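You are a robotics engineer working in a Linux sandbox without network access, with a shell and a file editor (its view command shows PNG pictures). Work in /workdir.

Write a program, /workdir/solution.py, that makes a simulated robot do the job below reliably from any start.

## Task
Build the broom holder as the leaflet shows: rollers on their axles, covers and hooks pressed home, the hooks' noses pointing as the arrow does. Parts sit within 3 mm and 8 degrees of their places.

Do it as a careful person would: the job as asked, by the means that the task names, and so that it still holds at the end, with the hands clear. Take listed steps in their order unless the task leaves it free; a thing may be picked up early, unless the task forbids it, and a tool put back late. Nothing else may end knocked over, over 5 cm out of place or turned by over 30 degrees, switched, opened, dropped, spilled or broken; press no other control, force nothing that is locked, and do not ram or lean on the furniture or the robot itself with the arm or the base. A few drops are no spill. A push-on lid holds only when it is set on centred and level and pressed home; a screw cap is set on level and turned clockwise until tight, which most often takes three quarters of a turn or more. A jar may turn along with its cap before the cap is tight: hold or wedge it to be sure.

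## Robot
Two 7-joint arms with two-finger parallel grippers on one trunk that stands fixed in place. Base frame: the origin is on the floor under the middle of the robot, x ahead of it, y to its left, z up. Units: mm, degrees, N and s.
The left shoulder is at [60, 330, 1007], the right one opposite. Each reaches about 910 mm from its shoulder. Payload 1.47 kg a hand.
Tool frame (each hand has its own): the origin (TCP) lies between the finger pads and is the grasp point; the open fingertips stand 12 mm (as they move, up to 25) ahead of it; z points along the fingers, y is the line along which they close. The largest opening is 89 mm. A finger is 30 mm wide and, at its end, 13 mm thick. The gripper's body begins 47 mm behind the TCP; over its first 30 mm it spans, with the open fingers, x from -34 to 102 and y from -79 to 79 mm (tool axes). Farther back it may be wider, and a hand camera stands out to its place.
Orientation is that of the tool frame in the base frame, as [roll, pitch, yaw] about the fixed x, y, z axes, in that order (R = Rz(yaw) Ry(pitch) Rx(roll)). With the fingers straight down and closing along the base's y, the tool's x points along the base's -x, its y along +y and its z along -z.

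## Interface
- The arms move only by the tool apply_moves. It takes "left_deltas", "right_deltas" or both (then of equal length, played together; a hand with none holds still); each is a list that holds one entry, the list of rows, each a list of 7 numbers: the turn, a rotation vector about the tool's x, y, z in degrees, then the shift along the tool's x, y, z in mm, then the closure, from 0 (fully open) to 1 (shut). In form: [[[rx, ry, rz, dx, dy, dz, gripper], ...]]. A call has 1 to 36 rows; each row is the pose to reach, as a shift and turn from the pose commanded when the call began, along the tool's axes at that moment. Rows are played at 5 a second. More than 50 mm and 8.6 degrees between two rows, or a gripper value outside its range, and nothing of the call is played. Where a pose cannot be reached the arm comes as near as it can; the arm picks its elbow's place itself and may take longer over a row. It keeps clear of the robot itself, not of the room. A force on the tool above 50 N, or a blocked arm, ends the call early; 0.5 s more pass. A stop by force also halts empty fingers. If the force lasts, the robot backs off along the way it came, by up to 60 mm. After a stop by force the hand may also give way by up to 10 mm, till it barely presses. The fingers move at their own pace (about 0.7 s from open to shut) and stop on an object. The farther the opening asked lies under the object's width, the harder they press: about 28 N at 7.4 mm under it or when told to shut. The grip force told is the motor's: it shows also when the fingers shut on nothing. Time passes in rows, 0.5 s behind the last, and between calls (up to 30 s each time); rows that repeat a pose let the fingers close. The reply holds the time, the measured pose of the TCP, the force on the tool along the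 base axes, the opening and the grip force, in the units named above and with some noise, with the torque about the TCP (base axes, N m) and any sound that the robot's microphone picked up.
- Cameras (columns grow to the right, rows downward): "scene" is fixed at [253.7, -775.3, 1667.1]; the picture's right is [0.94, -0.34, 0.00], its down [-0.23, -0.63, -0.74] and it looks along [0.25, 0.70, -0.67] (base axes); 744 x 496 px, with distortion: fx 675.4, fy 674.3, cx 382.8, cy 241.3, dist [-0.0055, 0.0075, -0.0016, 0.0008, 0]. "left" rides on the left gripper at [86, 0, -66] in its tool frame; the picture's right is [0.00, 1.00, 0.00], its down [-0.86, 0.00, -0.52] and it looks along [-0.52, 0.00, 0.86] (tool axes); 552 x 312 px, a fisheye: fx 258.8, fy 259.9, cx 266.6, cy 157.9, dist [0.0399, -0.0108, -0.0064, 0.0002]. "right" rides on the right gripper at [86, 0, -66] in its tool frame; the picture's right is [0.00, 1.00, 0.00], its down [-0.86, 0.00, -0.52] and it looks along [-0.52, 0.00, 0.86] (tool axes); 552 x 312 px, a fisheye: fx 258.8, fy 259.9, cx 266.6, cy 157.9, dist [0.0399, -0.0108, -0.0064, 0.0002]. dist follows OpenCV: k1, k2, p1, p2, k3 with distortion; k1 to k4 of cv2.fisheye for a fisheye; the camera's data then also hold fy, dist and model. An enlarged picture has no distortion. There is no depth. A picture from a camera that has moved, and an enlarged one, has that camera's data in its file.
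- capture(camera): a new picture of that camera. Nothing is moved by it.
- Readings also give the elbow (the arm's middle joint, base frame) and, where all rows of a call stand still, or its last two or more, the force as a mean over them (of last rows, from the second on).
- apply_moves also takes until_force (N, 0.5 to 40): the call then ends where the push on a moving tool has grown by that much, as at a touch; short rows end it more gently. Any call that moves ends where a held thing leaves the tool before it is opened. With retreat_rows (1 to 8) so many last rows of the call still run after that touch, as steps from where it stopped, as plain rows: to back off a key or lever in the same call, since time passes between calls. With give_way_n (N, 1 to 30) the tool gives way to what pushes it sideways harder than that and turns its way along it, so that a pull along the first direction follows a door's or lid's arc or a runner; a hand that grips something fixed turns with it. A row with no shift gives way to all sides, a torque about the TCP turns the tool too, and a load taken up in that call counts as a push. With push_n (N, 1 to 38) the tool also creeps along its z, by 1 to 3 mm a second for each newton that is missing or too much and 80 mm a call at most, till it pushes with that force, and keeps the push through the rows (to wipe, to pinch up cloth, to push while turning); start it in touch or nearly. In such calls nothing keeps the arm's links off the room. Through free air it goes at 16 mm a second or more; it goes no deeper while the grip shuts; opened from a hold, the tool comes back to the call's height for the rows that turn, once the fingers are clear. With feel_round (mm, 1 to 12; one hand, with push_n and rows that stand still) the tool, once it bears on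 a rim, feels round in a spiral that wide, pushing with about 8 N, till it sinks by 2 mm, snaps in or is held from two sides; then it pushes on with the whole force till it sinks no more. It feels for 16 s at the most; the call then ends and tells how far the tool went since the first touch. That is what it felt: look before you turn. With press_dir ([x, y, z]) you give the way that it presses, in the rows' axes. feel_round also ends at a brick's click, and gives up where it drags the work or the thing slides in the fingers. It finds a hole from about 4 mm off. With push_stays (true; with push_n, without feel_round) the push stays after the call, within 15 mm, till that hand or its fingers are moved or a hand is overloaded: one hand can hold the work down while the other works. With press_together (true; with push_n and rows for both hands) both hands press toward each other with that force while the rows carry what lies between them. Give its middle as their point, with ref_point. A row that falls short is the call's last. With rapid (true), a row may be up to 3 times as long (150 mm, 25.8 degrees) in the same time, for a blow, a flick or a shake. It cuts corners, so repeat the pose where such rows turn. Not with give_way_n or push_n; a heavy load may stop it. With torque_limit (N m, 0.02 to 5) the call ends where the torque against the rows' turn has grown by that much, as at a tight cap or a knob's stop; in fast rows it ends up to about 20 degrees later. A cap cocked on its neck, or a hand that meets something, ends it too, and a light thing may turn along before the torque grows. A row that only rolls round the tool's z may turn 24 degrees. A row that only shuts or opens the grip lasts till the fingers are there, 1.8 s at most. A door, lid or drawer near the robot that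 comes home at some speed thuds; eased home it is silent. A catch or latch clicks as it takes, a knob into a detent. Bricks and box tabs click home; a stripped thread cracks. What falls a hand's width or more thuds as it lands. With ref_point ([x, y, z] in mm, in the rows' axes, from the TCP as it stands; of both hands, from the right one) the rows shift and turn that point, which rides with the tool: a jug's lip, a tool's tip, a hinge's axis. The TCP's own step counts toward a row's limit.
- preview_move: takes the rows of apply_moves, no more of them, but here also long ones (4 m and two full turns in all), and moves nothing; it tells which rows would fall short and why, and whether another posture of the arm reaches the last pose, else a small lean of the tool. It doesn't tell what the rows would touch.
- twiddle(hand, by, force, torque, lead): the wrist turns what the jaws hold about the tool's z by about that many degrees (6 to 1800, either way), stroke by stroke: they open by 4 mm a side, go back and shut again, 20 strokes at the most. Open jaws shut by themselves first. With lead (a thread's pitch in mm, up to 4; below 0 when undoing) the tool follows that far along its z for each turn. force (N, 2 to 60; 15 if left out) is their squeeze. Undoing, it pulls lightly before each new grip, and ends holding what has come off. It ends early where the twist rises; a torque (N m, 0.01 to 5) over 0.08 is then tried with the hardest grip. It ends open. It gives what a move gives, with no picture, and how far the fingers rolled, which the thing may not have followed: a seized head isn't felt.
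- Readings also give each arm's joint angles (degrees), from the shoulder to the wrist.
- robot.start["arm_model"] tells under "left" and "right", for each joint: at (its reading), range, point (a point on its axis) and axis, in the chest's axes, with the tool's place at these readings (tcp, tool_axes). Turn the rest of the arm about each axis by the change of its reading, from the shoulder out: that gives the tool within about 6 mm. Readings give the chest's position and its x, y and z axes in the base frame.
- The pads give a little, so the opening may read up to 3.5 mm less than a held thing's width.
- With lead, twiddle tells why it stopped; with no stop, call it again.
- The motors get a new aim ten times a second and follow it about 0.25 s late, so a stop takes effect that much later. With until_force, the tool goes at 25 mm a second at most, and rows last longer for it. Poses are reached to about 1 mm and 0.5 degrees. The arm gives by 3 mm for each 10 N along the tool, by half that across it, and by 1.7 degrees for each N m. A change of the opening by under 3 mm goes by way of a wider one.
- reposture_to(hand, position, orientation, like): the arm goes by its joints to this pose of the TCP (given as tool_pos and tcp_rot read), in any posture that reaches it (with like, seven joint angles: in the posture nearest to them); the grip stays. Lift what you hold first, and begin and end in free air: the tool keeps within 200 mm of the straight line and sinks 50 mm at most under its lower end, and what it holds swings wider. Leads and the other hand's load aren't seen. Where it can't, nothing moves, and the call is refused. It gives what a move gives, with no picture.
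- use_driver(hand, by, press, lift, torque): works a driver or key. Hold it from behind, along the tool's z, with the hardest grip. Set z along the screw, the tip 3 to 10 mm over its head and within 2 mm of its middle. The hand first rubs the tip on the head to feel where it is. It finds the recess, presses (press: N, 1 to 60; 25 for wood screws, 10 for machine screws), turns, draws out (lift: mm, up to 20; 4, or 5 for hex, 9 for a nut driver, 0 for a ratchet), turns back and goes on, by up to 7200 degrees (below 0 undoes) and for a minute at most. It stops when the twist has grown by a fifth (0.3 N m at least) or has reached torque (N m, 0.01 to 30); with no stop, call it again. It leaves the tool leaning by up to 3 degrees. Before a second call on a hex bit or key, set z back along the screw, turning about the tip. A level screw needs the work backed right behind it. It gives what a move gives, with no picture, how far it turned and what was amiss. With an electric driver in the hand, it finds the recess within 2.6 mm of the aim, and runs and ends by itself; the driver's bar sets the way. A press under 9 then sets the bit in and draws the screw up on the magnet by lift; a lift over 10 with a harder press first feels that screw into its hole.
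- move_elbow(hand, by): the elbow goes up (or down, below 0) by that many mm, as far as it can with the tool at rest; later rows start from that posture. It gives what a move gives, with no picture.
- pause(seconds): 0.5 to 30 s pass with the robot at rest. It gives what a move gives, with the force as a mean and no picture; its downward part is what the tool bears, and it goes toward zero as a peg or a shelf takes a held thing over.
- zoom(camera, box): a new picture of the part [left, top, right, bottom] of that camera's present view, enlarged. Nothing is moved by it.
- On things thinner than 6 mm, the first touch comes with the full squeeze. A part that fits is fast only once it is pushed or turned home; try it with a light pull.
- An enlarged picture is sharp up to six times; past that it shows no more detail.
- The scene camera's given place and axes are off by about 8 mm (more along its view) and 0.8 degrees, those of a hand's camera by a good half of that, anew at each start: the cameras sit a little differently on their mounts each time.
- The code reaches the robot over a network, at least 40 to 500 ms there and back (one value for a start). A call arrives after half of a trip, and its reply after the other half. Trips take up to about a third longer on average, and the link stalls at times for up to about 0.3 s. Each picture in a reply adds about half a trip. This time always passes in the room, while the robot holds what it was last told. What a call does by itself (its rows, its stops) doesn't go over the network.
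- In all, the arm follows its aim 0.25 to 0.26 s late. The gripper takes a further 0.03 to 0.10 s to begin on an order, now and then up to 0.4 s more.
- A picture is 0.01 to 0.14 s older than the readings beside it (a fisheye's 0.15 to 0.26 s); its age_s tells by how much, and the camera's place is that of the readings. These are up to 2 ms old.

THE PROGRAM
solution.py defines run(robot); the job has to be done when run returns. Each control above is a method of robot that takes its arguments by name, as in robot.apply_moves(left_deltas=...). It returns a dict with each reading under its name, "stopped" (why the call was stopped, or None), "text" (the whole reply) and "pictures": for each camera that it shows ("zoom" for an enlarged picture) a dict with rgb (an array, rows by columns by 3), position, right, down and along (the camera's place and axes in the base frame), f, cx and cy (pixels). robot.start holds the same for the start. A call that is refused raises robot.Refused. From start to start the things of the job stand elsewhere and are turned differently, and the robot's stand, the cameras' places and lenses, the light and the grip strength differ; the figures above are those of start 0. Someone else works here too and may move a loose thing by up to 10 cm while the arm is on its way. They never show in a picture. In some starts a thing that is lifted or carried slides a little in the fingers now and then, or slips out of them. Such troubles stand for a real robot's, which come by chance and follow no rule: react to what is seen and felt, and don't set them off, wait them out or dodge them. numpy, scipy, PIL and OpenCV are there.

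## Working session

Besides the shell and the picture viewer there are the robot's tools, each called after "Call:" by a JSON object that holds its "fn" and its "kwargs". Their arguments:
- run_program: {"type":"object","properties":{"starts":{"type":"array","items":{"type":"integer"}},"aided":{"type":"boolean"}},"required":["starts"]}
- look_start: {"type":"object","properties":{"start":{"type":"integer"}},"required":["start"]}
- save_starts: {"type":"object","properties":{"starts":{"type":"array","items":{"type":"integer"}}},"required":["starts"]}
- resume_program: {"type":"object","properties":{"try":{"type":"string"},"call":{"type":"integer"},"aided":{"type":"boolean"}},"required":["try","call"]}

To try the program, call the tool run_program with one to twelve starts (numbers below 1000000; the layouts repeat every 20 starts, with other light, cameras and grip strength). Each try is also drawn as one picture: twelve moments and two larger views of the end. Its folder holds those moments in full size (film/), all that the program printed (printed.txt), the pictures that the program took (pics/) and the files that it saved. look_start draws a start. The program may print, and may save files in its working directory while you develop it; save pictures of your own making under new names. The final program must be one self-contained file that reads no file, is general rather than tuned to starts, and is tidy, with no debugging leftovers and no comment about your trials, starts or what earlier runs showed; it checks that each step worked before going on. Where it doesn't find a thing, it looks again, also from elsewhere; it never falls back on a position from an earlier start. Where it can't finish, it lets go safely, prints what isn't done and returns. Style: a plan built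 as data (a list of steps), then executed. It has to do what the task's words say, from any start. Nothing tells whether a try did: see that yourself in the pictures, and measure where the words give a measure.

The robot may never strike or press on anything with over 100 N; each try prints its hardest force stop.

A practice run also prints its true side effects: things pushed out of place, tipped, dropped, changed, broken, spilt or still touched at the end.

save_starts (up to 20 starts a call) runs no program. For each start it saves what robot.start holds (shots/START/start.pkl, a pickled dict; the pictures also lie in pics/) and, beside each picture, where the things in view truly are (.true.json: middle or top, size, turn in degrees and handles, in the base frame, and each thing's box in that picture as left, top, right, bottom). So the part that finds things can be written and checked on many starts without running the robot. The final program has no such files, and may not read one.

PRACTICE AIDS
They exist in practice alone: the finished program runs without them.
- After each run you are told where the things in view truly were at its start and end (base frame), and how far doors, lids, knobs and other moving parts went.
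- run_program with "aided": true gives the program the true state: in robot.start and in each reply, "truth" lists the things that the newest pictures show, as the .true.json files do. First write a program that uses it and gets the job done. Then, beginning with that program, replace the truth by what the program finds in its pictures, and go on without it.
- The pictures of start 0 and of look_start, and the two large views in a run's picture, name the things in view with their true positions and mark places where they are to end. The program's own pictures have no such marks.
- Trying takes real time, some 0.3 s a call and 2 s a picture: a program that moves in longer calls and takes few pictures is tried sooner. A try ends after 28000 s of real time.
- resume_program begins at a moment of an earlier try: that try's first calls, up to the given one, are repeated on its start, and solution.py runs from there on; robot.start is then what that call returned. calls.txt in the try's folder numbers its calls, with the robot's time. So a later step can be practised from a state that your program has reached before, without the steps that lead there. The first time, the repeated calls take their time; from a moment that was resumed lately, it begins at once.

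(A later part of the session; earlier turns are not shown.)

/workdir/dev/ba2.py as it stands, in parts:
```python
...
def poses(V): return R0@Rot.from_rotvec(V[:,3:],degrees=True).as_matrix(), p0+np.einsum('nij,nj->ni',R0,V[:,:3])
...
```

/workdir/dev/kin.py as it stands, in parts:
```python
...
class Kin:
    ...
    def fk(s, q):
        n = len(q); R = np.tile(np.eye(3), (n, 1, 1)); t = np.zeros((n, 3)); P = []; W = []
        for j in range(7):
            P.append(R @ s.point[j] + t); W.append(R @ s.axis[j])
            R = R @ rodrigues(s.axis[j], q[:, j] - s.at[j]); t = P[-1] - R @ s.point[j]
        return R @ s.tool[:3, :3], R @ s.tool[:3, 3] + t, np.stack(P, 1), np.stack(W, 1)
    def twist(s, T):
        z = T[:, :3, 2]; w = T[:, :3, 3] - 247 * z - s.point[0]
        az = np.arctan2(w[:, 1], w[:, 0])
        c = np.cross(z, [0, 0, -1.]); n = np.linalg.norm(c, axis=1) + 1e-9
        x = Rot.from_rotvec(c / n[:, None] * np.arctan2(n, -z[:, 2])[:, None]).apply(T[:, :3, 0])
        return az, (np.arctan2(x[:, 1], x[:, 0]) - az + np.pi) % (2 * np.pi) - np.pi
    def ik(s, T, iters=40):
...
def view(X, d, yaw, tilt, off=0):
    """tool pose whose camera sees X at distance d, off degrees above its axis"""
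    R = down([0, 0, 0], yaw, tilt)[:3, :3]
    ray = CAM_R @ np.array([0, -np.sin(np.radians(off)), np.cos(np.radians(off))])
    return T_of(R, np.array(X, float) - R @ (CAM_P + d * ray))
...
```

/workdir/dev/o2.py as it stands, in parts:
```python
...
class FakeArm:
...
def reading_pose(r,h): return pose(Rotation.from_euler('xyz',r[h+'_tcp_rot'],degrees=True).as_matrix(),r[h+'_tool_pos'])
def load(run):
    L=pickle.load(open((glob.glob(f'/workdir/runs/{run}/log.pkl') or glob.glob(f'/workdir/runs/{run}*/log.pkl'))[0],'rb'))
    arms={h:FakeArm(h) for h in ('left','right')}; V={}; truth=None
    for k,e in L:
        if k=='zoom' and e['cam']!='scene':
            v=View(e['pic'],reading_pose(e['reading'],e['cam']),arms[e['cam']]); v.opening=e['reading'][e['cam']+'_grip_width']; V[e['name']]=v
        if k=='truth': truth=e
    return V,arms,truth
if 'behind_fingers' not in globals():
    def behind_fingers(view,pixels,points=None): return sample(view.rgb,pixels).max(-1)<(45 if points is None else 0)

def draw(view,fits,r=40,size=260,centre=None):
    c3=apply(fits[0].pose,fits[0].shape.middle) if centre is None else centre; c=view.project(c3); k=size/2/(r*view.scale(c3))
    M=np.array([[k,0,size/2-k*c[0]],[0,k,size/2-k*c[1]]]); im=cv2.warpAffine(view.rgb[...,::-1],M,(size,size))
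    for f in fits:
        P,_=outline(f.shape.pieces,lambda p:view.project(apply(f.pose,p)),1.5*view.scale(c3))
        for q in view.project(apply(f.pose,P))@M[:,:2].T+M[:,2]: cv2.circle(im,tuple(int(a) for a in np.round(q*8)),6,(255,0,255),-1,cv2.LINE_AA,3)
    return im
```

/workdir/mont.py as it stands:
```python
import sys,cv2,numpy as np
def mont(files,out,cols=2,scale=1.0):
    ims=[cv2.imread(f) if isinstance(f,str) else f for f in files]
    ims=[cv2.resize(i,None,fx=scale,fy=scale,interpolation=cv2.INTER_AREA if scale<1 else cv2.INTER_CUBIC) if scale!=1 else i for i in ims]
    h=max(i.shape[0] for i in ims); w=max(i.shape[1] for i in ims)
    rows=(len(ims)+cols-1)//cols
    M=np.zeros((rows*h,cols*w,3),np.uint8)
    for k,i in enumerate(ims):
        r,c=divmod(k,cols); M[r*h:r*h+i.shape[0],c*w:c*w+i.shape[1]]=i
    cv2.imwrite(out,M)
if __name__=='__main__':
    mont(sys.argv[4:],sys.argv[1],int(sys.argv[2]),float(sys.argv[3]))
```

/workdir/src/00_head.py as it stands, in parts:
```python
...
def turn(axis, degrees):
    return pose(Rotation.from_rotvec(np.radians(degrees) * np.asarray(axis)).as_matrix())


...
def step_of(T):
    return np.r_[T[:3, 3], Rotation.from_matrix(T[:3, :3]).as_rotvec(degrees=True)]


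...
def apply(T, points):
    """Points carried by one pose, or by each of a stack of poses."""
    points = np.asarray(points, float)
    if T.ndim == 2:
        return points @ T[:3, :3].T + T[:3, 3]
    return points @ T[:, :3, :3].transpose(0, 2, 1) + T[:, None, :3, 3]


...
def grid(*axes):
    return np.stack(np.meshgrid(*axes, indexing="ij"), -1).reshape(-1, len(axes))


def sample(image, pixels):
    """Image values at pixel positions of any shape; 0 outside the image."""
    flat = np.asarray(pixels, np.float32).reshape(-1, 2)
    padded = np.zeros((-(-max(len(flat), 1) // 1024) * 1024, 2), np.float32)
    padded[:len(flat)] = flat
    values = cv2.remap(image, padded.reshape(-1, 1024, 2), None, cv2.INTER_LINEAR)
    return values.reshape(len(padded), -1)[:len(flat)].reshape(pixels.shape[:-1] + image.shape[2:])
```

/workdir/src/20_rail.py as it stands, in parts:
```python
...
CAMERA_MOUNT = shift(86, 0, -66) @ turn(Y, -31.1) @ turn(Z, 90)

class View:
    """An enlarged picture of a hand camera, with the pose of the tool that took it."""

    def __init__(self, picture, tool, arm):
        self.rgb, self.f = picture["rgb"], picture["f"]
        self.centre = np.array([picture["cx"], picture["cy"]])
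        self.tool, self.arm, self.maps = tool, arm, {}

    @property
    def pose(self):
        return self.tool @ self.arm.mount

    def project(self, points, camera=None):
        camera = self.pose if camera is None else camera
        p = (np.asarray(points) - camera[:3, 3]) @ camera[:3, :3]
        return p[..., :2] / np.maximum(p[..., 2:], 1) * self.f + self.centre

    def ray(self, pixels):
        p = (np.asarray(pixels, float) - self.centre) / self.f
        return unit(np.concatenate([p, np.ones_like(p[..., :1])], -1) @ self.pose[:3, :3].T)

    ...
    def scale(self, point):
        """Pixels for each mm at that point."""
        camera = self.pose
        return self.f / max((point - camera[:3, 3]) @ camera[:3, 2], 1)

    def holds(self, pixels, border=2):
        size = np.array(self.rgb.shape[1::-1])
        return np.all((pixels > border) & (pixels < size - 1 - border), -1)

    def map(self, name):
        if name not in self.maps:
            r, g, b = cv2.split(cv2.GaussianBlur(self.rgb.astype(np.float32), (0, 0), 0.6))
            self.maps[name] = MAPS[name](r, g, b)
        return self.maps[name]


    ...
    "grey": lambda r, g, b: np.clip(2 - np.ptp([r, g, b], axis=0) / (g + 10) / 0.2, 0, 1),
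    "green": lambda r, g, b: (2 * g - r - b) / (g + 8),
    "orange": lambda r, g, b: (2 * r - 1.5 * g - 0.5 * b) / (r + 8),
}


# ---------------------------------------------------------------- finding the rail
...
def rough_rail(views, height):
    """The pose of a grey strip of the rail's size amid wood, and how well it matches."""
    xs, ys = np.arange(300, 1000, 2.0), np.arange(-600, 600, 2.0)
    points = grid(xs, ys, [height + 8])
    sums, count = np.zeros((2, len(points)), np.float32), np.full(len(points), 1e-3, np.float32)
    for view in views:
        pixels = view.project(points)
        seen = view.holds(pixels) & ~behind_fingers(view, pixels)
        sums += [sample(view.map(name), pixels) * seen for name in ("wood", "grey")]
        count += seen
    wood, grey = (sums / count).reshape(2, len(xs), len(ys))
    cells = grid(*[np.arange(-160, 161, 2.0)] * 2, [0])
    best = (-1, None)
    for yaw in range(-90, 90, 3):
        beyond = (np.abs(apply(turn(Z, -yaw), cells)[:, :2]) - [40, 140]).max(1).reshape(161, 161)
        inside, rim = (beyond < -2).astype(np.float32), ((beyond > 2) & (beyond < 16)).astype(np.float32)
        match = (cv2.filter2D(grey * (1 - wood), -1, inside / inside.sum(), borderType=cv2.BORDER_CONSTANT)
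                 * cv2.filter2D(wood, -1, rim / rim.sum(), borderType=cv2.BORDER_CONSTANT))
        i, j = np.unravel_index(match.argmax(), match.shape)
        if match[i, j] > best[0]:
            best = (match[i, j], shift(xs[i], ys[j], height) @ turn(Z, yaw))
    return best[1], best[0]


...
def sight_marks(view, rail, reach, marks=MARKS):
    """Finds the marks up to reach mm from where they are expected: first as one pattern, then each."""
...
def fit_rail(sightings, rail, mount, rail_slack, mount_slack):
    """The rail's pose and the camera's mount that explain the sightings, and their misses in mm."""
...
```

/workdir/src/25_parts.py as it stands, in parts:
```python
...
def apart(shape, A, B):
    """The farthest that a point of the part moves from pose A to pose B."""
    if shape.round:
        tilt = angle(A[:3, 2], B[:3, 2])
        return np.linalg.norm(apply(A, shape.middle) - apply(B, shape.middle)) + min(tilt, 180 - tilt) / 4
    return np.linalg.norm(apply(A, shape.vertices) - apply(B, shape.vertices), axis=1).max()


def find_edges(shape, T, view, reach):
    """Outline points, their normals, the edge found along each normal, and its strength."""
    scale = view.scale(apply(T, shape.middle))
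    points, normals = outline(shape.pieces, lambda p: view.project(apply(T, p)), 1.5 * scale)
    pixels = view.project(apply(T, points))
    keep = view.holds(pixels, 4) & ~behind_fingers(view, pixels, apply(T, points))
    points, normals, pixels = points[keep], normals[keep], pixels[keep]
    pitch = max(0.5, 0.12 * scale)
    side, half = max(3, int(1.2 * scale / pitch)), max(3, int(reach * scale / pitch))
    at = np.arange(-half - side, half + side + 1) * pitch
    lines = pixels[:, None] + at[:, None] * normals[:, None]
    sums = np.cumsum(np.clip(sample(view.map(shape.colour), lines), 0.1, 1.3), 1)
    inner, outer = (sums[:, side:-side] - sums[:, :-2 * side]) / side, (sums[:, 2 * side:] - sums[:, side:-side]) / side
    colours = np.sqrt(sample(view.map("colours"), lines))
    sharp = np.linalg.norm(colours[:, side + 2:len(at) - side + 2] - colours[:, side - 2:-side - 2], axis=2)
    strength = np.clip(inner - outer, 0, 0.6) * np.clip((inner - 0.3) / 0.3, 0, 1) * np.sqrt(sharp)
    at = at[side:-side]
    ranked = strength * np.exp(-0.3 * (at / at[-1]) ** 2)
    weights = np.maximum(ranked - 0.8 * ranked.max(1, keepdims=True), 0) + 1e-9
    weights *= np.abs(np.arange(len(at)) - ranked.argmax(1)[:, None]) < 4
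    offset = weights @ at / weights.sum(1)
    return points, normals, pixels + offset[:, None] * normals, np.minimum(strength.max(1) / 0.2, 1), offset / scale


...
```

View /tmp/a.png

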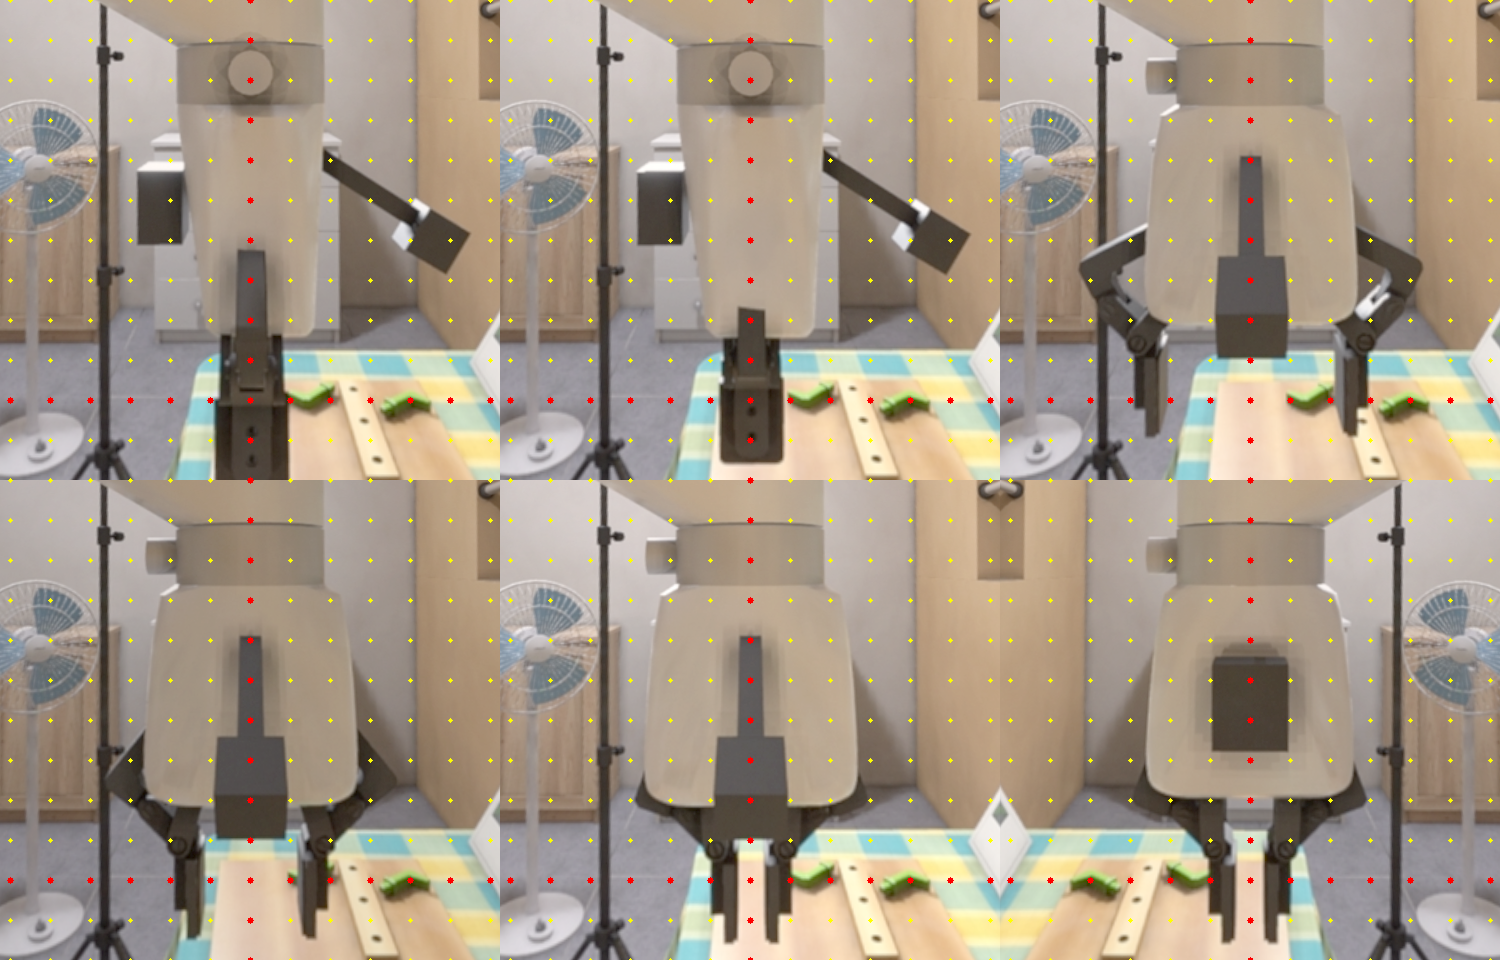

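```bash
cd /workdir; grep '^move right' runs/007_start4/log.txt | sed -e 's/stop stopped.*got//' | cut -c1-150 | tail -28; grep '^\[' runs/007_start4/log.txt
cat > /tmp/v4.py <<'E'
exec(open('/workdir/dev/o2.py').read())
V,arms,truth=load('007_start4')
mont([(255*(V[k].rgb[...,::-1]/255.)**0.6).astype(np.uint8) for k in V if k[:3] in('own',)]+[(255*(V[k].rgb[...,::-1]/255.)**0.6).astype(np.uint8) for k in ('near1','near3','near4','near5')],'/tmp/a.png',4,0.7)
E
python /tmp/v4.py
```

```text
move right 3 {} t 20.3 stop None p [519.9, -59.3, 929.9] err [-0.1 -0.7  0.1] [-0.1  0.  -0.1] F [0.1, -0.8, -0.6] w 88.6 0.0 q [48.9, 14.9, -20.3, 10
move right 6 {} t 22.3 stop None p [519.9, -60.5, 929.8] err [-0.1  0.5  0.2] [0.2 0.  0.2] F [0.0, -0.4, -0.6] w 88.6 0.0 q [48.8, 14.6, -20.3, 105.9
move right 6 {} t 24.6 stop None p [520.1, -59.5, 930.0] err [ 0.1 -0.5  0. ] [0.2 0.  0.2] F [0.3, -1.0, -0.6] w 13.4 0.1 q [48.8, 14.8, -20.2, 105.7
move right 15 {} t 29.3 stop None p [519.5, -60.0, 929.9] err [ 0.  -0.5  0.1] [-0.  0.  0.] F [0.1, -0.6, -0.4] w 13.4 0.0 q [38.4, 14.0, -8.7, 105.8
move right 6 {} t 31.8 stop None p [520.7, -60.6, 930.0] err [-0.6  0.7  0. ] [-0.  0.  0.] F [0.4, -0.4, 0.0] w 88.8 0.2 q [38.3, 14.1, -8.8, 105.6, 
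move right 6 {} t 35.0 stop None p [520.0, -59.6, 929.9] err [0.4 0.  0.1] [-0.  0.  0.] F [0.6, 0.3, -1.0] w 48.9 0.2 q [38.4, 14.1, -8.7, 105.6, 2.4
move right 6 {} t 38.6 stop None p [520.0, -59.6, 929.9] err [0.4 0.  0.1] [-0.  0.  0.] F [0.3, -0.5, 0.2] w 12.8 0.0 q [38.4, 14.1, -8.7, 105.6, 2.4
move right 6 {} t 42.3 stop None p [520.4, -61.1, 929.9] err [-1.1  0.4  0.1] [-0.  0.  0.] F [-0.3, 0.1, 0.7] w 0.0 22.3 q [38.3, 14.1, -8.7, 105.7, 
move right 26 {} t 49.5 stop None p [517.8, -60.4, 930.8] err [ 0.4  2.2 -0.8] [ 0.3  0.1 -0.3] F [0.5, 0.6, 0.6] w 0.0 22.5 q [56.1, 15.0, -28.0, 106
move right 6 {} t 51.4 stop None p [520.8, -59.8, 930.0] err [-0.2 -0.8  0. ] [-0.2 -0.   0.1] F [0.1, 0.1, -1.0] w 88.8 0.0 q [55.6, 15.9, -27.9, 105
move right 6 {} t 53.8 stop None p [519.8, -59.7, 930.0] err [-0.3  0.2  0. ] [-0.2 -0.   0.1] F [-0.9, 0.1, -0.4] w 13.7 0.0 q [55.7, 15.7, -27.9, 10
move right 15 {} t 64.8 stop None p [489.5, -120.1, 830.6] err [-0.5  0.1 -0.6] [-0.3  0.   0. ] F [0.1, 0.2, 0.3] w 0.0 22.7 q [45.2, 13.6, -19.5, 12
move right 3 {} t 66.2 stop None p [489.6, -120.0, 829.6] err [-0.4  0.   0.4] [0.2 0.1 0.1] F [0.5, 0.2, 0.0] w 0.0 22.4 q [45.0, 13.6, -19.3, 125.6,
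move right 3 {} t 67.5 stop None p [490.4, -120.3, 829.7] err [0.4 0.3 0.3] [0.2 0.1 0.1] F [0.1, -0.1, -0.9] w 0.0 23.1 q [44.9, 13.7, -19.3, 125.4, 
move right 3 {} t 68.9 stop None p [490.4, -120.2, 829.7] err [0.4 0.2 0.3] [-0.3  0.  -0.4] F [-0.7, -0.4, -0.4] w 0.0 22.5 q [45.0, 13.9, -19.4, 125
move right 5 {} t 70.7 stop None p [491.6, -120.6, 795.0] err [1.6 0.6 0. ] [ 0.1 -0.2  0.1] F [-0.6, 0.6, 0.0] w 0.0 22.7 q [43.7, 18.3, -17.9, 125.8
move right 14 {'until_force': 4} t 72.8 "]
move right 3 {} t 75.9 stop None p [490.6, -120.1, 795.1] err [ 0.6  0.1 -0.1] [-0.   0.3  0.1] F [0.5, -0.1, 0.2] w 0.0 23.2 q [43.9, 18.0, -17.9, 12
move right 5 {} t 77.7 stop None p [490.8, -120.0, 795.1] err [ 0.8  0.  -0.1] [ 0.1 -0.2  0.1] F [-0.8, 0.2, 0.6] w 14.0 0.1 q [43.6, 18.2, -17.8, 12
move right 14 {'until_force': 4} t 79.8 "]
move right 3 {} t 82.9 stop None p [490.3, -119.6, 794.9] err [ 0.3 -0.4  0.1] [ 0.   0.3 -0.4] F [0.2, 0.0, -0.1] w 14.0 0.1 q [43.7, 18.0, -17.7, 12
move right 5 {} t 84.6 stop None p [490.3, -119.7, 794.9] err [ 0.3 -0.3  0.1] [ 0.1 -0.2  0.1] F [-0.5, -0.1, 1.0] w 44.6 0.0 q [43.5, 18.2, -17.6, 1
move right 14 {'until_force': 4} t 86.8 "]
move right 3 {} t 90.0 stop None p [488.2, -119.9, 794.6] err [-1.8 -0.1  0.4] [-0.5  0.2  0.1] F [-0.7, -0.2, 0.1] w 44.6 0.1 q [44.1, 17.9, -17.8, 1
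move right 5 {} t 91.7 stop None p [490.5, -120.0, 794.7] err [0.5 0.  0.3] [0.2 0.  0.1] F [0.7, -0.1, 0.4] w 88.7 0.2 q [43.3, 18.1, -17.4, 126.3, 9
move right 14 {'until_force': 4} t 95.0 "]
move right 3 {} t 98.2 stop None p [490.9, -119.6, 794.5] err [ 0.9 -0.4  0.5] [-0.3 -0.1 -0.4] F [0.0, -0.1, -0.3] w 88.7 0.1 q [43.2, 18.3, -17.2, 1
move right 14 {} t 101.9 stop None p [378.4, -428.0, 1001.8] err [-0.9 -2.  -2.2] [ 0.1  0.1 -0. ] F [-0.7, -0.2, 0.3] w 88.7 0.1 q [18.1, -53.0, -32.
[489.6, -119.5, 786.4] [0.5, -1.0, 0.8] [-0.16, 0.02, -0.14]
[489.7, -120.2, 787.3] [-0.6, 0.0, 0.3] [0.29, -0.06, 0.12]
[490.5, -120.7, 785.6] [-0.2, -0.6, 1.0] [0.05, 0.01, 0.11]
[489.5, -120.3, 774.5] [0.0, 0.8, -0.2] [-0.08, -0.13, 0.11]
```

View /tmp/a.png

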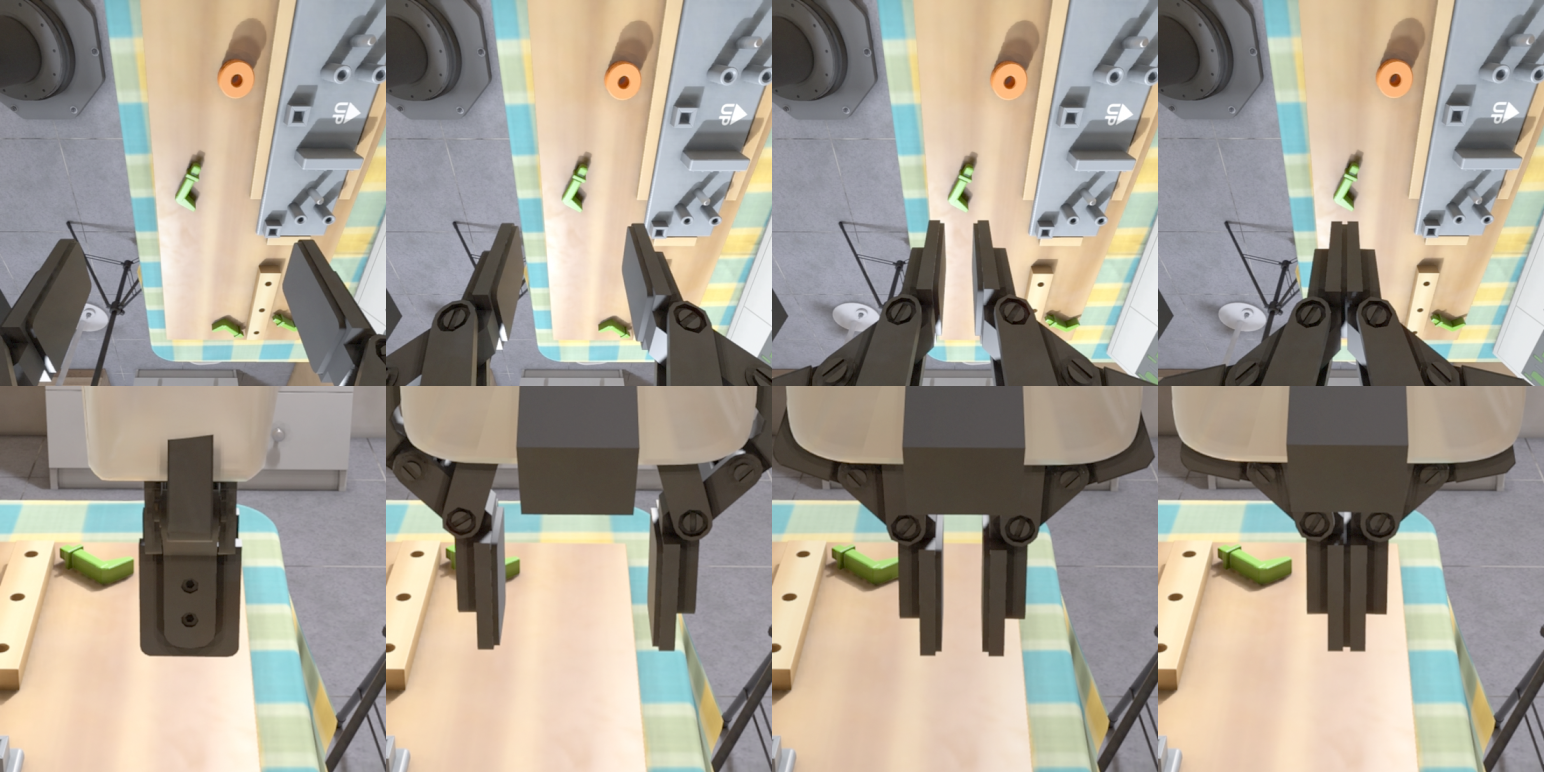

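```bash
cd /workdir; cat > /tmp/k1.py <<'E'
import sys; exec(open('/workdir/dev/base.py').read()); exec(open('/workdir/dev/kin.py').read())
np.set_printoptions(suppress=True,precision=2,linewidth=200)
st=pickle.load(open('/workdir/shots/0/start.pkl','rb'))
k=Kin(st,'left'); print(np.degrees(k.lim).T); print(k.point,k.axis,k.tool)
rng=np.random.default_rng(0); n=3000
sw=rng.normal(size=(n,3))*[1,1,0]; sw=sw/np.linalg.norm(sw,axis=1)[:,None]*np.radians(rng.uniform(0,70,n))[:,None]
T=np.tile(np.eye(4),(n,1,1)); T[:,:3,:3]=(Rot.from_rotvec(sw)*Rot.from_euler('z',rng.uniform(-180,180,n),True)).as_matrix()@np.diag([1,-1,-1.])
T[:,:3,3]=np.c_[rng.uniform(400,850,n),rng.uniform(-300,600,n),rng.uniform(780,950,n)]
t=time.time(); q,e=k.ik(T); print(time.time()-t)
z=T[:,:3,2]; F=T[:,:3,3]-247*z-k.point[1]
az,psi=k.twist(T); psi=np.degrees(psi)
out=np.c_[np.cos(az),np.sin(az),0*az]
c=np.cross([0,0,-1.],z); nn=np.linalg.norm(c,axis=1); u=Rot.from_rotvec(c/nn[:,None]*np.arctan2(nn,-z[:,2])[:,None]).apply(out)
d=np.linalg.norm(F-76*u,axis=1)
ok=np.abs(psi)<150
for a in range(200,700,25):
    m=ok&(d>=a)&(d<a+25); print(a,m.sum(),round((e[m]<2).mean(),2) if m.any() else '', np.abs(q[m&(e<2),6]).max().round() if (m&(e<2)).any() else '')
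m=(e<2)&(d<620)&(d>300); dd=q[m,6]-psi[m]; print(np.percentile(np.abs(dd),[50,90,99]))
R,p,P,W=k.fk(np.radians(q[m])); print(np.percentile(np.linalg.norm(P[:,5]-(F-76*u+k.point[1])[m],axis=1),[50,90,99]))
E
python /tmp/k1.py
```

```text
[[-175. -116. -175.   -3. -175.  -95. -175.]
 [ 175.  118.  175.  181.  175.  178.  175.]]
[[  60.17  329.89 1006.9 ]
 [  60.17  329.89 1006.9 ]
 [ -32.52  398.61 1276.2 ]
 [  13.08  381.9  1296.2 ]
 [ 336.65  251.43 1335.7 ]
 [ 336.65  251.43 1335.7 ]
 [ 406.44  221.32 1238.7 ]] [[ 0.    0.   -1.  ]
 [ 0.6   0.8   0.  ]
 [ 0.32 -0.23 -0.92]
 [ 0.38  0.92 -0.1 ]
 [-0.91  0.39  0.11]
 [ 0.4   0.92  0.  ]
 [ 0.   -0.    1.  ]] [[  -1.    -0.     0.   406.3]
 [  -0.     1.    -0.   221.5]
 [   0.    -0.    -1.  1089. ]
 [   0.     0.     0.     1. ]]
1.1606245040893555
200 14 0.86 158.0
225 23 0.78 156.0
250 26 1.0 152.0
275 41 0.88 171.0
300 37 0.92 171.0
325 52 0.85 140.0
350 86 0.99 171.0
375 78 0.97 150.0
400 93 0.97 171.0
425 95 0.96 172.0
450 112 0.97 156.0
475 144 0.99 170.0
500 110 1.0 172.0
525 144 0.99 169.0
550 123 0.99 158.0
575 120 1.0 156.0
600 123 0.99 157.0
625 135 0.82 156.0
650 132 0.0 
675 115 0.0 
[11.64 48.47 98.41]
[ 15.23  62.35 115.02]
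```

```bash
cd /workdir; cat > src/15_hand.py <<'E'


# ---------------------------------------------------------------- the hand's shape

FULL_OPENING = 89.0
BODY = np.array([[(-34, -53, -150), (34, 53, -45)],         # housing
                 [(-57, -18, -119), (-34, 18, -79)],        # box on its back
                 [(72, -16, -100), (102, 16, -63)],         # camera
                 [(34, -16, -125), (111, 16, -76)],         # the camera's bracket
                 [(-45, -52, -300), (45, 52, -150)]], float)


def fingertips(opening):
    """How far the fingertips stand ahead of the TCP; they swing forward as they close."""
    return np.sqrt(54.7 ** 2 - (opening / 2 - 9.5) ** 2) - 29.7


def hand_boxes(width, opening):
    """The hand as boxes in the tool's frame, fingers first, these anywhere from width to opening apart."""
    tip, back, inner, outer = fingertips(width), fingertips(opening), width / 2, opening / 2
    side = np.array([[(-15, inner, back - 38), (15, outer + 13, tip)],
                     [(-16, inner + 2, back - 62), (16, outer + 22, tip - 38)],
                     [(-10, inner + 10, back - 95), (10, outer + 44, tip - 58)]])
    other = np.sort(side * [1, -1, 1], axis=1)
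    return np.concatenate([side[:1], other[:1], side[1:], other[1:], BODY])


def box_skin(boxes, pitch):
    points = []
    for low, high in boxes:
        cells = grid(*[np.linspace(a, b, int(np.ceil((b - a) / pitch)) + 1) for a, b in zip(low, high)])
        points.append(cells[np.any((cells == low) | (cells == high), axis=1)])
    return np.vstack(points)


def box_distance(boxes, points):
    beyond = np.abs(points[..., None, :] - boxes.mean(1)) - (boxes[:, 1] - boxes[:, 0]) / 2
    return np.linalg.norm(np.maximum(beyond, 0), axis=-1).min(-1)


def boxes_hide(boxes, eye, points):
    """Whether the straight lines from eye to the points pass through a box."""
    way = (points - eye)[..., None, None, :]
    crossings = (boxes - eye) / np.where(np.abs(way) < 1e-9, 1e-9, way)
    enter, leave = crossings.min(-2).max(-1), crossings.max(-2).min(-1)
    return np.any((enter < leave) & (enter > 0.15) & (enter < 1), axis=-1)


def hands_apart(A, boxes_a, B, boxes_b):
    """The gap between two hands; B may be a stack of poses."""
    return box_distance(boxes_a, apply(inv(A) @ B, box_skin(boxes_b, 22))).min(-1)
E
python - <<'E'
s=open('/workdir/src/20_rail.py').read()
a=s.index('class View:'); b=s.index('    @property\n    def pose')
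s=s[:a]+'''class View:
    """An enlarged picture of a hand camera; hands are the poses and boxes of its own hand and the other."""

    def __init__(self, picture, arm, hands):
        self.rgb, self.f = picture["rgb"], picture["f"]
        self.centre = np.array([picture["cx"], picture["cy"]])
        self.arm, self.hands, self.tool, self.maps = arm, hands, hands[0][0], {}

'''+s[b:]
s=s.replace('''    def map(self, name):''','''    def hides(self, points):
        """Whether a hand is in the way."""
        eye = self.pose[:3, 3]
        return np.any([boxes_hide(boxes, apply(inv(T), eye), apply(inv(T), points)) for T, boxes in self.hands], 0)

    def clear(self, pixels):
        """Whether these pixels are in the picture and look past the hands."""
        if "clear" not in self.maps:
            rays = self.ray(grid(*[np.arange(0, max(self.rgb.shape) + 8, 8.0)] * 2)[:, ::-1])
            free = ~self.hides(self.pose[:3, 3] + 400 * rays)
            self.maps["clear"] = cv2.erode(np.float32(free).reshape(int(len(free) ** 0.5), -1), np.ones((3, 3)))
        return self.holds(pixels) & (sample(self.maps["clear"], pixels / 8) > 0.5)

    def map(self, name):''')
s=s.replace("seen = view.holds(pixels) & ~behind_fingers(view, pixels)","seen = view.clear(pixels)")
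open('/workdir/src/20_rail.py','w').write(s)
s=open('/workdir/src/25_parts.py').read()
s=s.replace("~behind_fingers(view, pixels, apply(T, points))","~view.hides(apply(T, points))")
open('/workdir/src/25_parts.py','w').write(s)
s=open('/workdir/dev/o2.py').read()
s=s.replace("v=View(e['pic'],reading_pose(e['reading'],e['cam']),arms[e['cam']]); v.opening=e['reading'][e['cam']+'_grip_width'];","r=e['reading']; v=View(e['pic'],arms[e['cam']],[(reading_pose(r,h),hand_boxes(r[h+'_grip_width'],r[h+'_grip_width'])) for h in sorted(arms,key=lambda h:h!=e['cam'])]);")
a=s.index("if 'behind_fingers'"); b=s.index("def draw")
s=s[:a]+s[b:]
open('/workdir/dev/o2.py','w').write(s)
E
cat > dev/t_rail.py <<'E'
exec(open('/workdir/dev/o2.py').read())
out={}
for s in [0,2,3,6,7,8,9,12,13,15,17,18]:
    V,arms,truth=load(f'006_start{s}'); t=time.time()
    tr=[x for x in truth if 'rail' in x['name']][0]['centre']
    rail0,sc=rough_rail([v for k,v in V.items() if 'survey' in k],760); t1=time.time()-t
    print(s,tr,'rough',step_of(rail0),round(sc,2),round(t1,1))
    for h in ('left','right'):
        vs=[v for k,v in V.items() if k.startswith(h+'_rail')]; t=time.time()
        opts=[(r,sight_marks(vs[0],r,16)) for r in (rail0,rail0@turn(Z,180))]
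        sc=[round(sum(x.score for x in o[1]),1) for o in opts]; rail,S=opts[int(np.argmax(sc))]; first=rail
        for i in range(len(vs)):
            if i: S+=sight_marks(vs[i],rail,10 if i<3 else 4)
            rail,arms[h].mount,miss=fit_rail(S,first,CAMERA_MOUNT,[30,30,30,.1,.1,10],[4,4,4,.4,.4,.4])
        S=sum([sight_marks(v,rail,2) for v in vs],[])
        rail,arms[h].mount,miss=fit_rail(S,first,CAMERA_MOUNT,[30,30,30,.1,.1,10],[4,4,4,.4,.4,.4])
        print('   ',h,len(vs),len(S),(step_of(rail)-np.r_[tr[:2],762,0,0,0]),np.percentile(miss,[50,90,100]),round(time.time()-t,1))
        out[s,h]=(rail,arms[h].mount)
pickle.dump(out,open('/workdir/dev/cal006.pkl','wb'))
E
python dev/t_rail.py | cut -c1-120
cat > /tmp/v5.py <<'E'
exec(open('/workdir/dev/o2.py').read())
V,arms,truth=load('007_start4'); ims=[]
for k in ('own2','own3','own4','near3'):
    v=V[k]; px=grid(np.arange(552.),np.arange(552.))[:,::-1]; m=v.hides(v.pose[:3,3]+400*v.ray(px)).reshape(552,552)
    im=(255*(v.rgb[...,::-1]/255.)**0.6).astype(np.uint8); c,_=cv2.findContours(m.astype(np.uint8),cv2.RETR_LIST,cv2.CHAIN_APPROX_NONE); cv2.drawContours(im,c,-1,(0,0,255),1); ims.append(im)
mont(ims,'/tmp/a.png',4,0.7)
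E
python /tmp/v5.py
```

```text
0 [640.0, 20.0, 778.0] rough [640.  20. 760.   0.   0.   0.] 0.97 3.4
    left 6 45 [-0.41 -0.47 -0.07  0.02 -0.02 -0.19] [0.22 0.46 0.81] 2.3
    right 6 46 [-0.12 -0.62 -0.1   0.09  0.01 -0.06] [0.35 0.62 0.72] 2.7
2 [690.0, 120.0, 778.0] rough [690. 116. 760.   0.   0.   0.] 0.94 3.6
    left 6 46 [-0.13 -0.26 -0.6   0.07  0.02  0.23] [0.2  0.46 0.91] 2.9
    right 5 39 [-0.44 -0.11  0.69  0.02  0.02  0.27] [0.23 0.37 0.46] 2.5
3 [640.0, 70.0, 778.0] rough [640.  74. 760.   0.   0.   0.] 0.95 3.8
    left 6 45 [-0.2  -0.89  0.28  0.03 -0.02 -0.12] [0.23 0.43 0.68] 3.1
    right 6 46 [-0.19 -0.42  0.2   0.04 -0.   -0.04] [0.19 0.4  0.54] 2.6
6 [690.0, -30.0, 778.0] rough [694. -28. 760.   0.   0.   0.] 0.93 3.6
    left 6 46 [-0.26 -0.26 -0.27  0.08  0.    0.12] [0.23 0.46 0.99] 2.6
    right 6 46 [-0.07 -0.42  0.27  0.12  0.01 -0.08] [0.17 0.28 0.46] 2.4
7 [640.0, 70.0, 778.0] rough [642.  76. 760.   0.   0.   0.] 0.9 3.9
    left 6 46 [-0.2  -0.42 -0.06  0.05  0.02  0.13] [0.17 0.43 0.52] 2.8
    right 6 46 [-0.01 -0.47  0.2   0.06  0.03 -0.09] [0.18 0.37 0.73] 2.6
8 [640.0, -30.0, 778.0] rough [640. -30. 760.   0.   0.   0.] 0.9 3.8
    left 6 46 [-0.17 -0.47  0.2   0.   -0.03 -0.22] [0.18 0.78 1.02] 2.5
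    right 6 46 [-0.33 -0.59 -0.49  0.09 -0.   -0.05] [0.18 0.44 0.57] 2.3
9 [740.0, -30.0, 778.0] rough [744. -30. 760.   0.   0.   0.] 0.93 3.6
    left 6 45 [-0.41 -0.82  0.52  0.02 -0.02 -0.61] [0.2  0.47 0.75] 2.7
    right 6 46 [-0.42 -0.46 -0.42  0.09  0.01 -0.05] [0.14 0.37 0.43] 2.7
12 [690.0, 70.0, 778.0] rough [690.  68. 760.   0.   0.   0.] 0.95 4.0
    left 6 45 [-0.4  -0.74 -0.1   0.05 -0.04 -0.11] [0.19 0.38 0.51] 2.7
    right 6 46 [-0.29 -0.6   0.06  0.1   0.01  0.09] [0.14 0.29 0.44] 2.4
13 [640.0, -80.0, 778.0] rough [638. -80. 760.   0.   0.   0.] 0.93 3.9
    left 6 45 [-0.07 -0.39  0.01  0.09  0.    0.3 ] [0.22 0.53 0.61] 2.5
    right 6 46 [-0.33 -0.41 -0.02  0.1   0.03 -0.16] [0.15 0.4  0.49] 2.5
15 [740.0, -30.0, 778.0] rough [738. -34. 760.   0.   0.   0.] 0.87 3.2
    left 6 46 [-0.48 -0.54  0.31  0.1   0.   -0.33] [0.2  0.38 0.76] 1.8
    right 6 46 [-0.28 -0.55  0.09  0.12 -0.03 -0.18] [0.17 0.46 0.72] 1.6
17 [590.0, 70.0, 778.0] rough [592.  68. 760.   0.   0.   0.] 0.89 3.0
    left 6 45 [-0.14 -0.32  0.15  0.07  0.03  0.1 ] [0.18 0.34 0.52] 2.0
    right 6 46 [-0.18 -0.66  0.31  0.02  0.03 -0.15] [0.24 0.54 1.12] 2.2
18 [690.0, 120.0, 778.0] rough [690. 120. 760.   0.   0.   0.] 0.88 2.8
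    left 6 45 [-0.12 -0.69  0.08  0.06 -0.01  0.12] [0.17 0.41 0.75] 2.1
    right 5 39 [-0.08 -0.52  0.74  0.09  0.02  0.15] [0.22 0.38 0.59] 2.1
```

View /tmp/a.png

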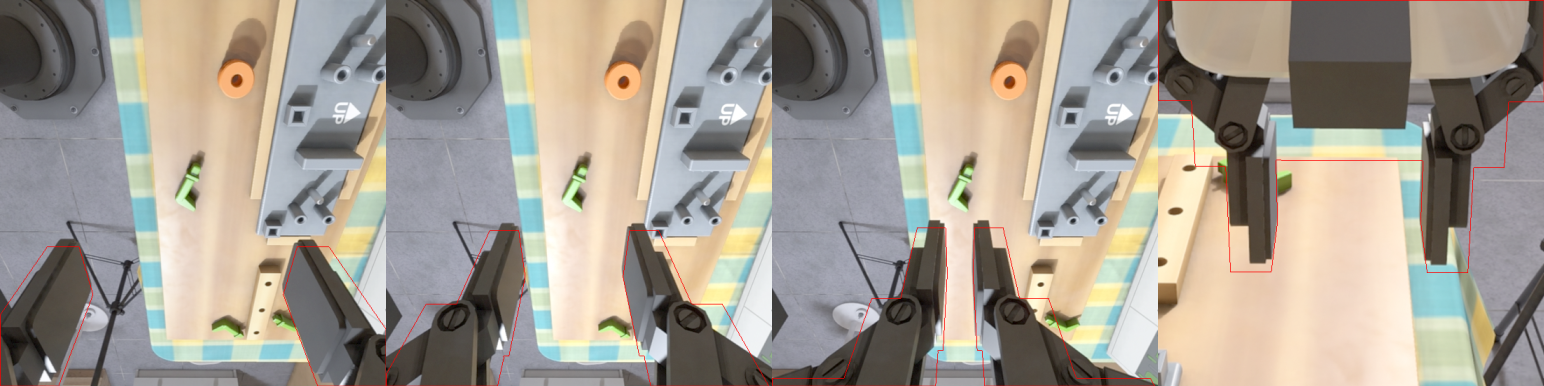

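```bash
cd /workdir; cat > src/30_bench.py <<'E'


# ---------------------------------------------------------------- the bench

TABLE = -12.0
KIT = [  # x range, y range and top of each box, in the rail's frame
    (-155, 65, -370, 370, 0),                                                           # board
    (-53, 53, -88, 88, 6), (-25, 25, -153, 153, 6),                                     # frame round the rail
    (-39, 25, 195, 255, 14), (-39, 25, 280, 340, 14), (-30, -3, -345, -195, 14),        # wooden stands
    (-40, 40, -140, 140, 8),                                                            # rail
    *[(-34, -18, y - 8, y + 8, 20) for y in (124, 0, -124)],                            # sockets
    *[(x - 5, x + 5, y - 5, y + 5, 32) for x in (22, -6) for y in (33, -99)],           # tubes
    *[(5, 11, y - 3, y + 3, 30) for y in (53.5, -78.5)],                                # axles
    *[(-18, 34, y - 7, y + 6, 32) for y in (94, -38)]]                                  # walls
SEARCHED = np.array([(-200, -500, TABLE + 2), (122, 500, 44)])


def carve(views, colour, rail, region, pitch, known):
    """The cells of a region (rail's frame) that show a colour in the pictures, apart from known parts."""
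    cells = grid(*[np.arange(a, b, pitch) for a, b in zip(*region)])
    shown, bare = np.zeros((2, len(cells)), np.int8)
    for view in views:
        mask = np.float32(view.map(colour) > LEVELS[colour])
        explained = np.zeros_like(mask)
        for fit in known:
            grow = 2 * int(1.5 * view.scale(fit.pose[:3, 3]) + 1) + 1
            for piece in fit.shape.pieces:
                hull = cv2.convexHull(view.project(apply(fit.pose, piece)).astype(np.int32))
                cv2.polylines(cv2.fillConvexPoly(explained, hull, 1), [hull], True, 1, grow)
        alive = np.flatnonzero(bare < 2)
        pixels = view.project(apply(rail, cells[alive]))
        clear = view.clear(pixels)
        shown[alive] += clear & (sample(mask * (1 - explained), pixels) > 0.3)
        bare[alive] += clear & (sample(cv2.dilate(mask, np.ones((3, 3))), pixels) < 0.3)
    return cells[(shown >= 2) & (3 * bare <= shown - 1)]


class Bench:
    """What stands on the table, as maps of heights in the rail's frame with 1 mm cells."""
    CORNER, SIZE = np.array([-350, -750]), (750, 1500)

    def __init__(self, rail):
        self.rail, self.mounted = rail, []
        self.loose = {colour: np.zeros((0, 3)) for colour in LEVELS}
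        self.kit = np.full(self.SIZE, TABLE, np.float32)
        for *sides, top in KIT:
            x0, x1, y0, y1 = np.round(sides - np.repeat(self.CORNER, 2)).astype(int)
            self.kit[x0:x1 + 1, y0:y1 + 1] = np.maximum(self.kit[x0:x1 + 1, y0:y1 + 1], top)
        x, y = np.indices(self.SIZE) + self.CORNER[:, None, None]
        # The leaflet and the baskets stand behind the board: the hands stay in front of this slope.
        self.backdrop = np.float32(np.clip(2 * (x - 105 + np.clip(y - 400, 0, 50)), TABLE, np.where(y < 40, 280, 120)))
        self.update()

    def update(self):
        heights = self.kit.copy()
        things = [apply(inv(self.rail) @ fit.pose, fit.shape.skin) for fit in self.mounted]
        points = np.vstack(things + [p + Z for p in self.loose.values()])
        np.maximum.at(heights, tuple(np.round(points[:, :2] - self.CORNER).astype(int).T), points[:, 2])

        def grown(image, radius):
            return cv2.dilate(image, cv2.getStructuringElement(cv2.MORPH_ELLIPSE, (2 * radius + 1,) * 2))

        self.tight = grown(heights, 2)
        self.easy = np.maximum(grown(heights, 5), self.backdrop)
        self.wide = np.maximum(grown(heights, 11), self.backdrop)

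    def height_over(self, heights, points):
        """How high points of the rail's frame are above a map."""
        cells = np.clip(points[..., :2] - self.CORNER + 0.5, 0, np.array(self.SIZE) - 1).astype(int)
        return points[..., 2] - heights[cells[..., 0], cells[..., 1]]

    def room(self, heights, poses, points):
        """For each pose, how far above a map the lowest of the points that it carries is."""
        poses = inv(self.rail) @ poses
        return np.concatenate([self.height_over(heights, apply(poses[i:i + 200], points)).min(1)
                               for i in range(0, len(poses), 200)] + [[]])

    def note_loose(self, views, region, pitch, known=()):
        """Renews what is known of the loose things in a region."""
        for colour, old in self.loose.items():
            cells = carve(views, colour, self.rail, region, pitch, self.mounted + list(known))
            cells = cells[self.height_over(self.kit, cells) > 1]
            outside = np.any((old[:, :2] < region[0, :2]) | (old[:, :2] > region[1, :2]), axis=1)
            self.loose[colour] = np.vstack([old[outside], cells])
        self.update()

    def spots(self, colour):
        """The middles (rail's frame) and areas of the loose things of a colour."""
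        points = self.loose[colour]
        cells = tuple(np.round(points[:, :2] - self.CORNER).astype(int).T)
        plan = np.zeros(self.SIZE, np.uint8)
        plan[cells] = 1
        _, labels, stats, _ = cv2.connectedComponentsWithStats(cv2.dilate(plan, np.ones((5, 5))))
        return [(points[labels[cells] == i].mean(0), area) for i, area in enumerate(stats[:, 4]) if i and area > 150]
E
python - <<'E'
s=open('/workdir/src/20_rail.py').read()
s=s.replace('''    "green": lambda r, g, b: (2 * g - r - b) / (g + 8),
    "orange": lambda r, g, b: (2 * r - 1.5 * g - 0.5 * b) / (r + 8),
}
''','''    "green": lambda r, g, b: (2 * g - r - b) / (g + 8),
    "orange": lambda r, g, b: (2 * r - 1.5 * g - 0.5 * b) / (r + 8),
}
LEVELS = {"green": 0.6, "orange": 0.85}
''')
open('/workdir/src/20_rail.py','w').write(s)
E
cat > dev/t_carve.py <<'E'
exec(open('/workdir/dev/o2.py').read())
cal=pickle.load(open('/workdir/dev/cal006.pkl','rb')); ims=[]
for s in [0,2,3,6,7,8,9,12,13,15,17,18]:
    V,arms,truth=load(f'006_start{s}')
    for h in arms: arms[h].mount=cal[s,h][1]
    t=time.time(); B=Bench(cal[s,'left'][0]); B.note_loose([v for k,v in V.items() if 'survey' in k],SEARCHED,3)
    print(s,round(time.time()-t,1))
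    for c in LEVELS:
        tr=np.array([x['centre'] for x in truth if x['name'].startswith(c)])
        print('  ',c,[(int(a),round(float(np.linalg.norm(tr-apply(B.rail,p),axis=1).min()))) for p,a in B.spots(c)])
    im=cv2.cvtColor(np.uint8(np.clip(B.tight*4+80,0,255)),cv2.COLOR_GRAY2BGR)
    for c,col in (('green',(0,255,0)),('orange',(0,120,255))):
        for p in B.loose[c]: cv2.circle(im,(int(p[1]+750),int(p[0]+350)),1,col,-1)
    ims.append(im[140:490,230:1270][::-1,::-1])
mont(ims,'/tmp/a.png',3,0.5)
E
python dev/t_carve.py
```

```text
0 2.2
   green [(3118, 19), (889, 8), (2413, 23), (2665, 9)]
   orange [(1615, 4), (1186, 8)]
2 2.2
   green [(883, 6), (1447, 21), (1096, 9), (1105, 6), (2980, 13)]
   orange [(922, 7), (1339, 3)]
3 2.4
   green [(973, 5), (2329, 13), (910, 6), (2737, 11), (1114, 8)]
   orange [(1447, 7), (961, 4)]
6 2.3
   green [(973, 4), (2275, 11), (1030, 7), (1117, 9), (2818, 15)]
   orange [(531, 8), (1207, 4)]
7 1.8
   green [(877, 7), (892, 10), (2668, 24), (2248, 13), (1258, 11)]
   orange [(1342, 12), (910, 3)]
8 1.8
   green [(1075, 6), (2545, 10), (2605, 15), (307, 14), (439, 17), (1141, 10)]
   orange [(687, 7), (859, 5)]
9 1.9
   green [(2272, 9), (2386, 12), (1117, 6), (1513, 8), (2182, 13)]
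   orange [(991, 7), (1174, 8)]
12 2.0
   green [(970, 9), (934, 5), (526, 6), (3703, 13), (2989, 11)]
   orange [(937, 7), (991, 6)]
13 2.5
   green [(2950, 16), (1966, 17), (2677, 8), (1528, 7)]
   orange [(1234, 7), (982, 11)]
15 1.9
   green [(2230, 12), (2341, 12), (1045, 8), (1105, 9), (1096, 8)]
   orange [(991, 6), (874, 4)]
17 1.8
   green [(1003, 9), (2587, 14), (865, 5), (952, 7), (2836, 7)]
   orange [(1477, 11), (1180, 11)]
18 1.9
   green [(2254, 13), (943, 5), (958, 7), (988, 10), (2911, 11)]
   orange [(886, 4), (1123, 8)]
```

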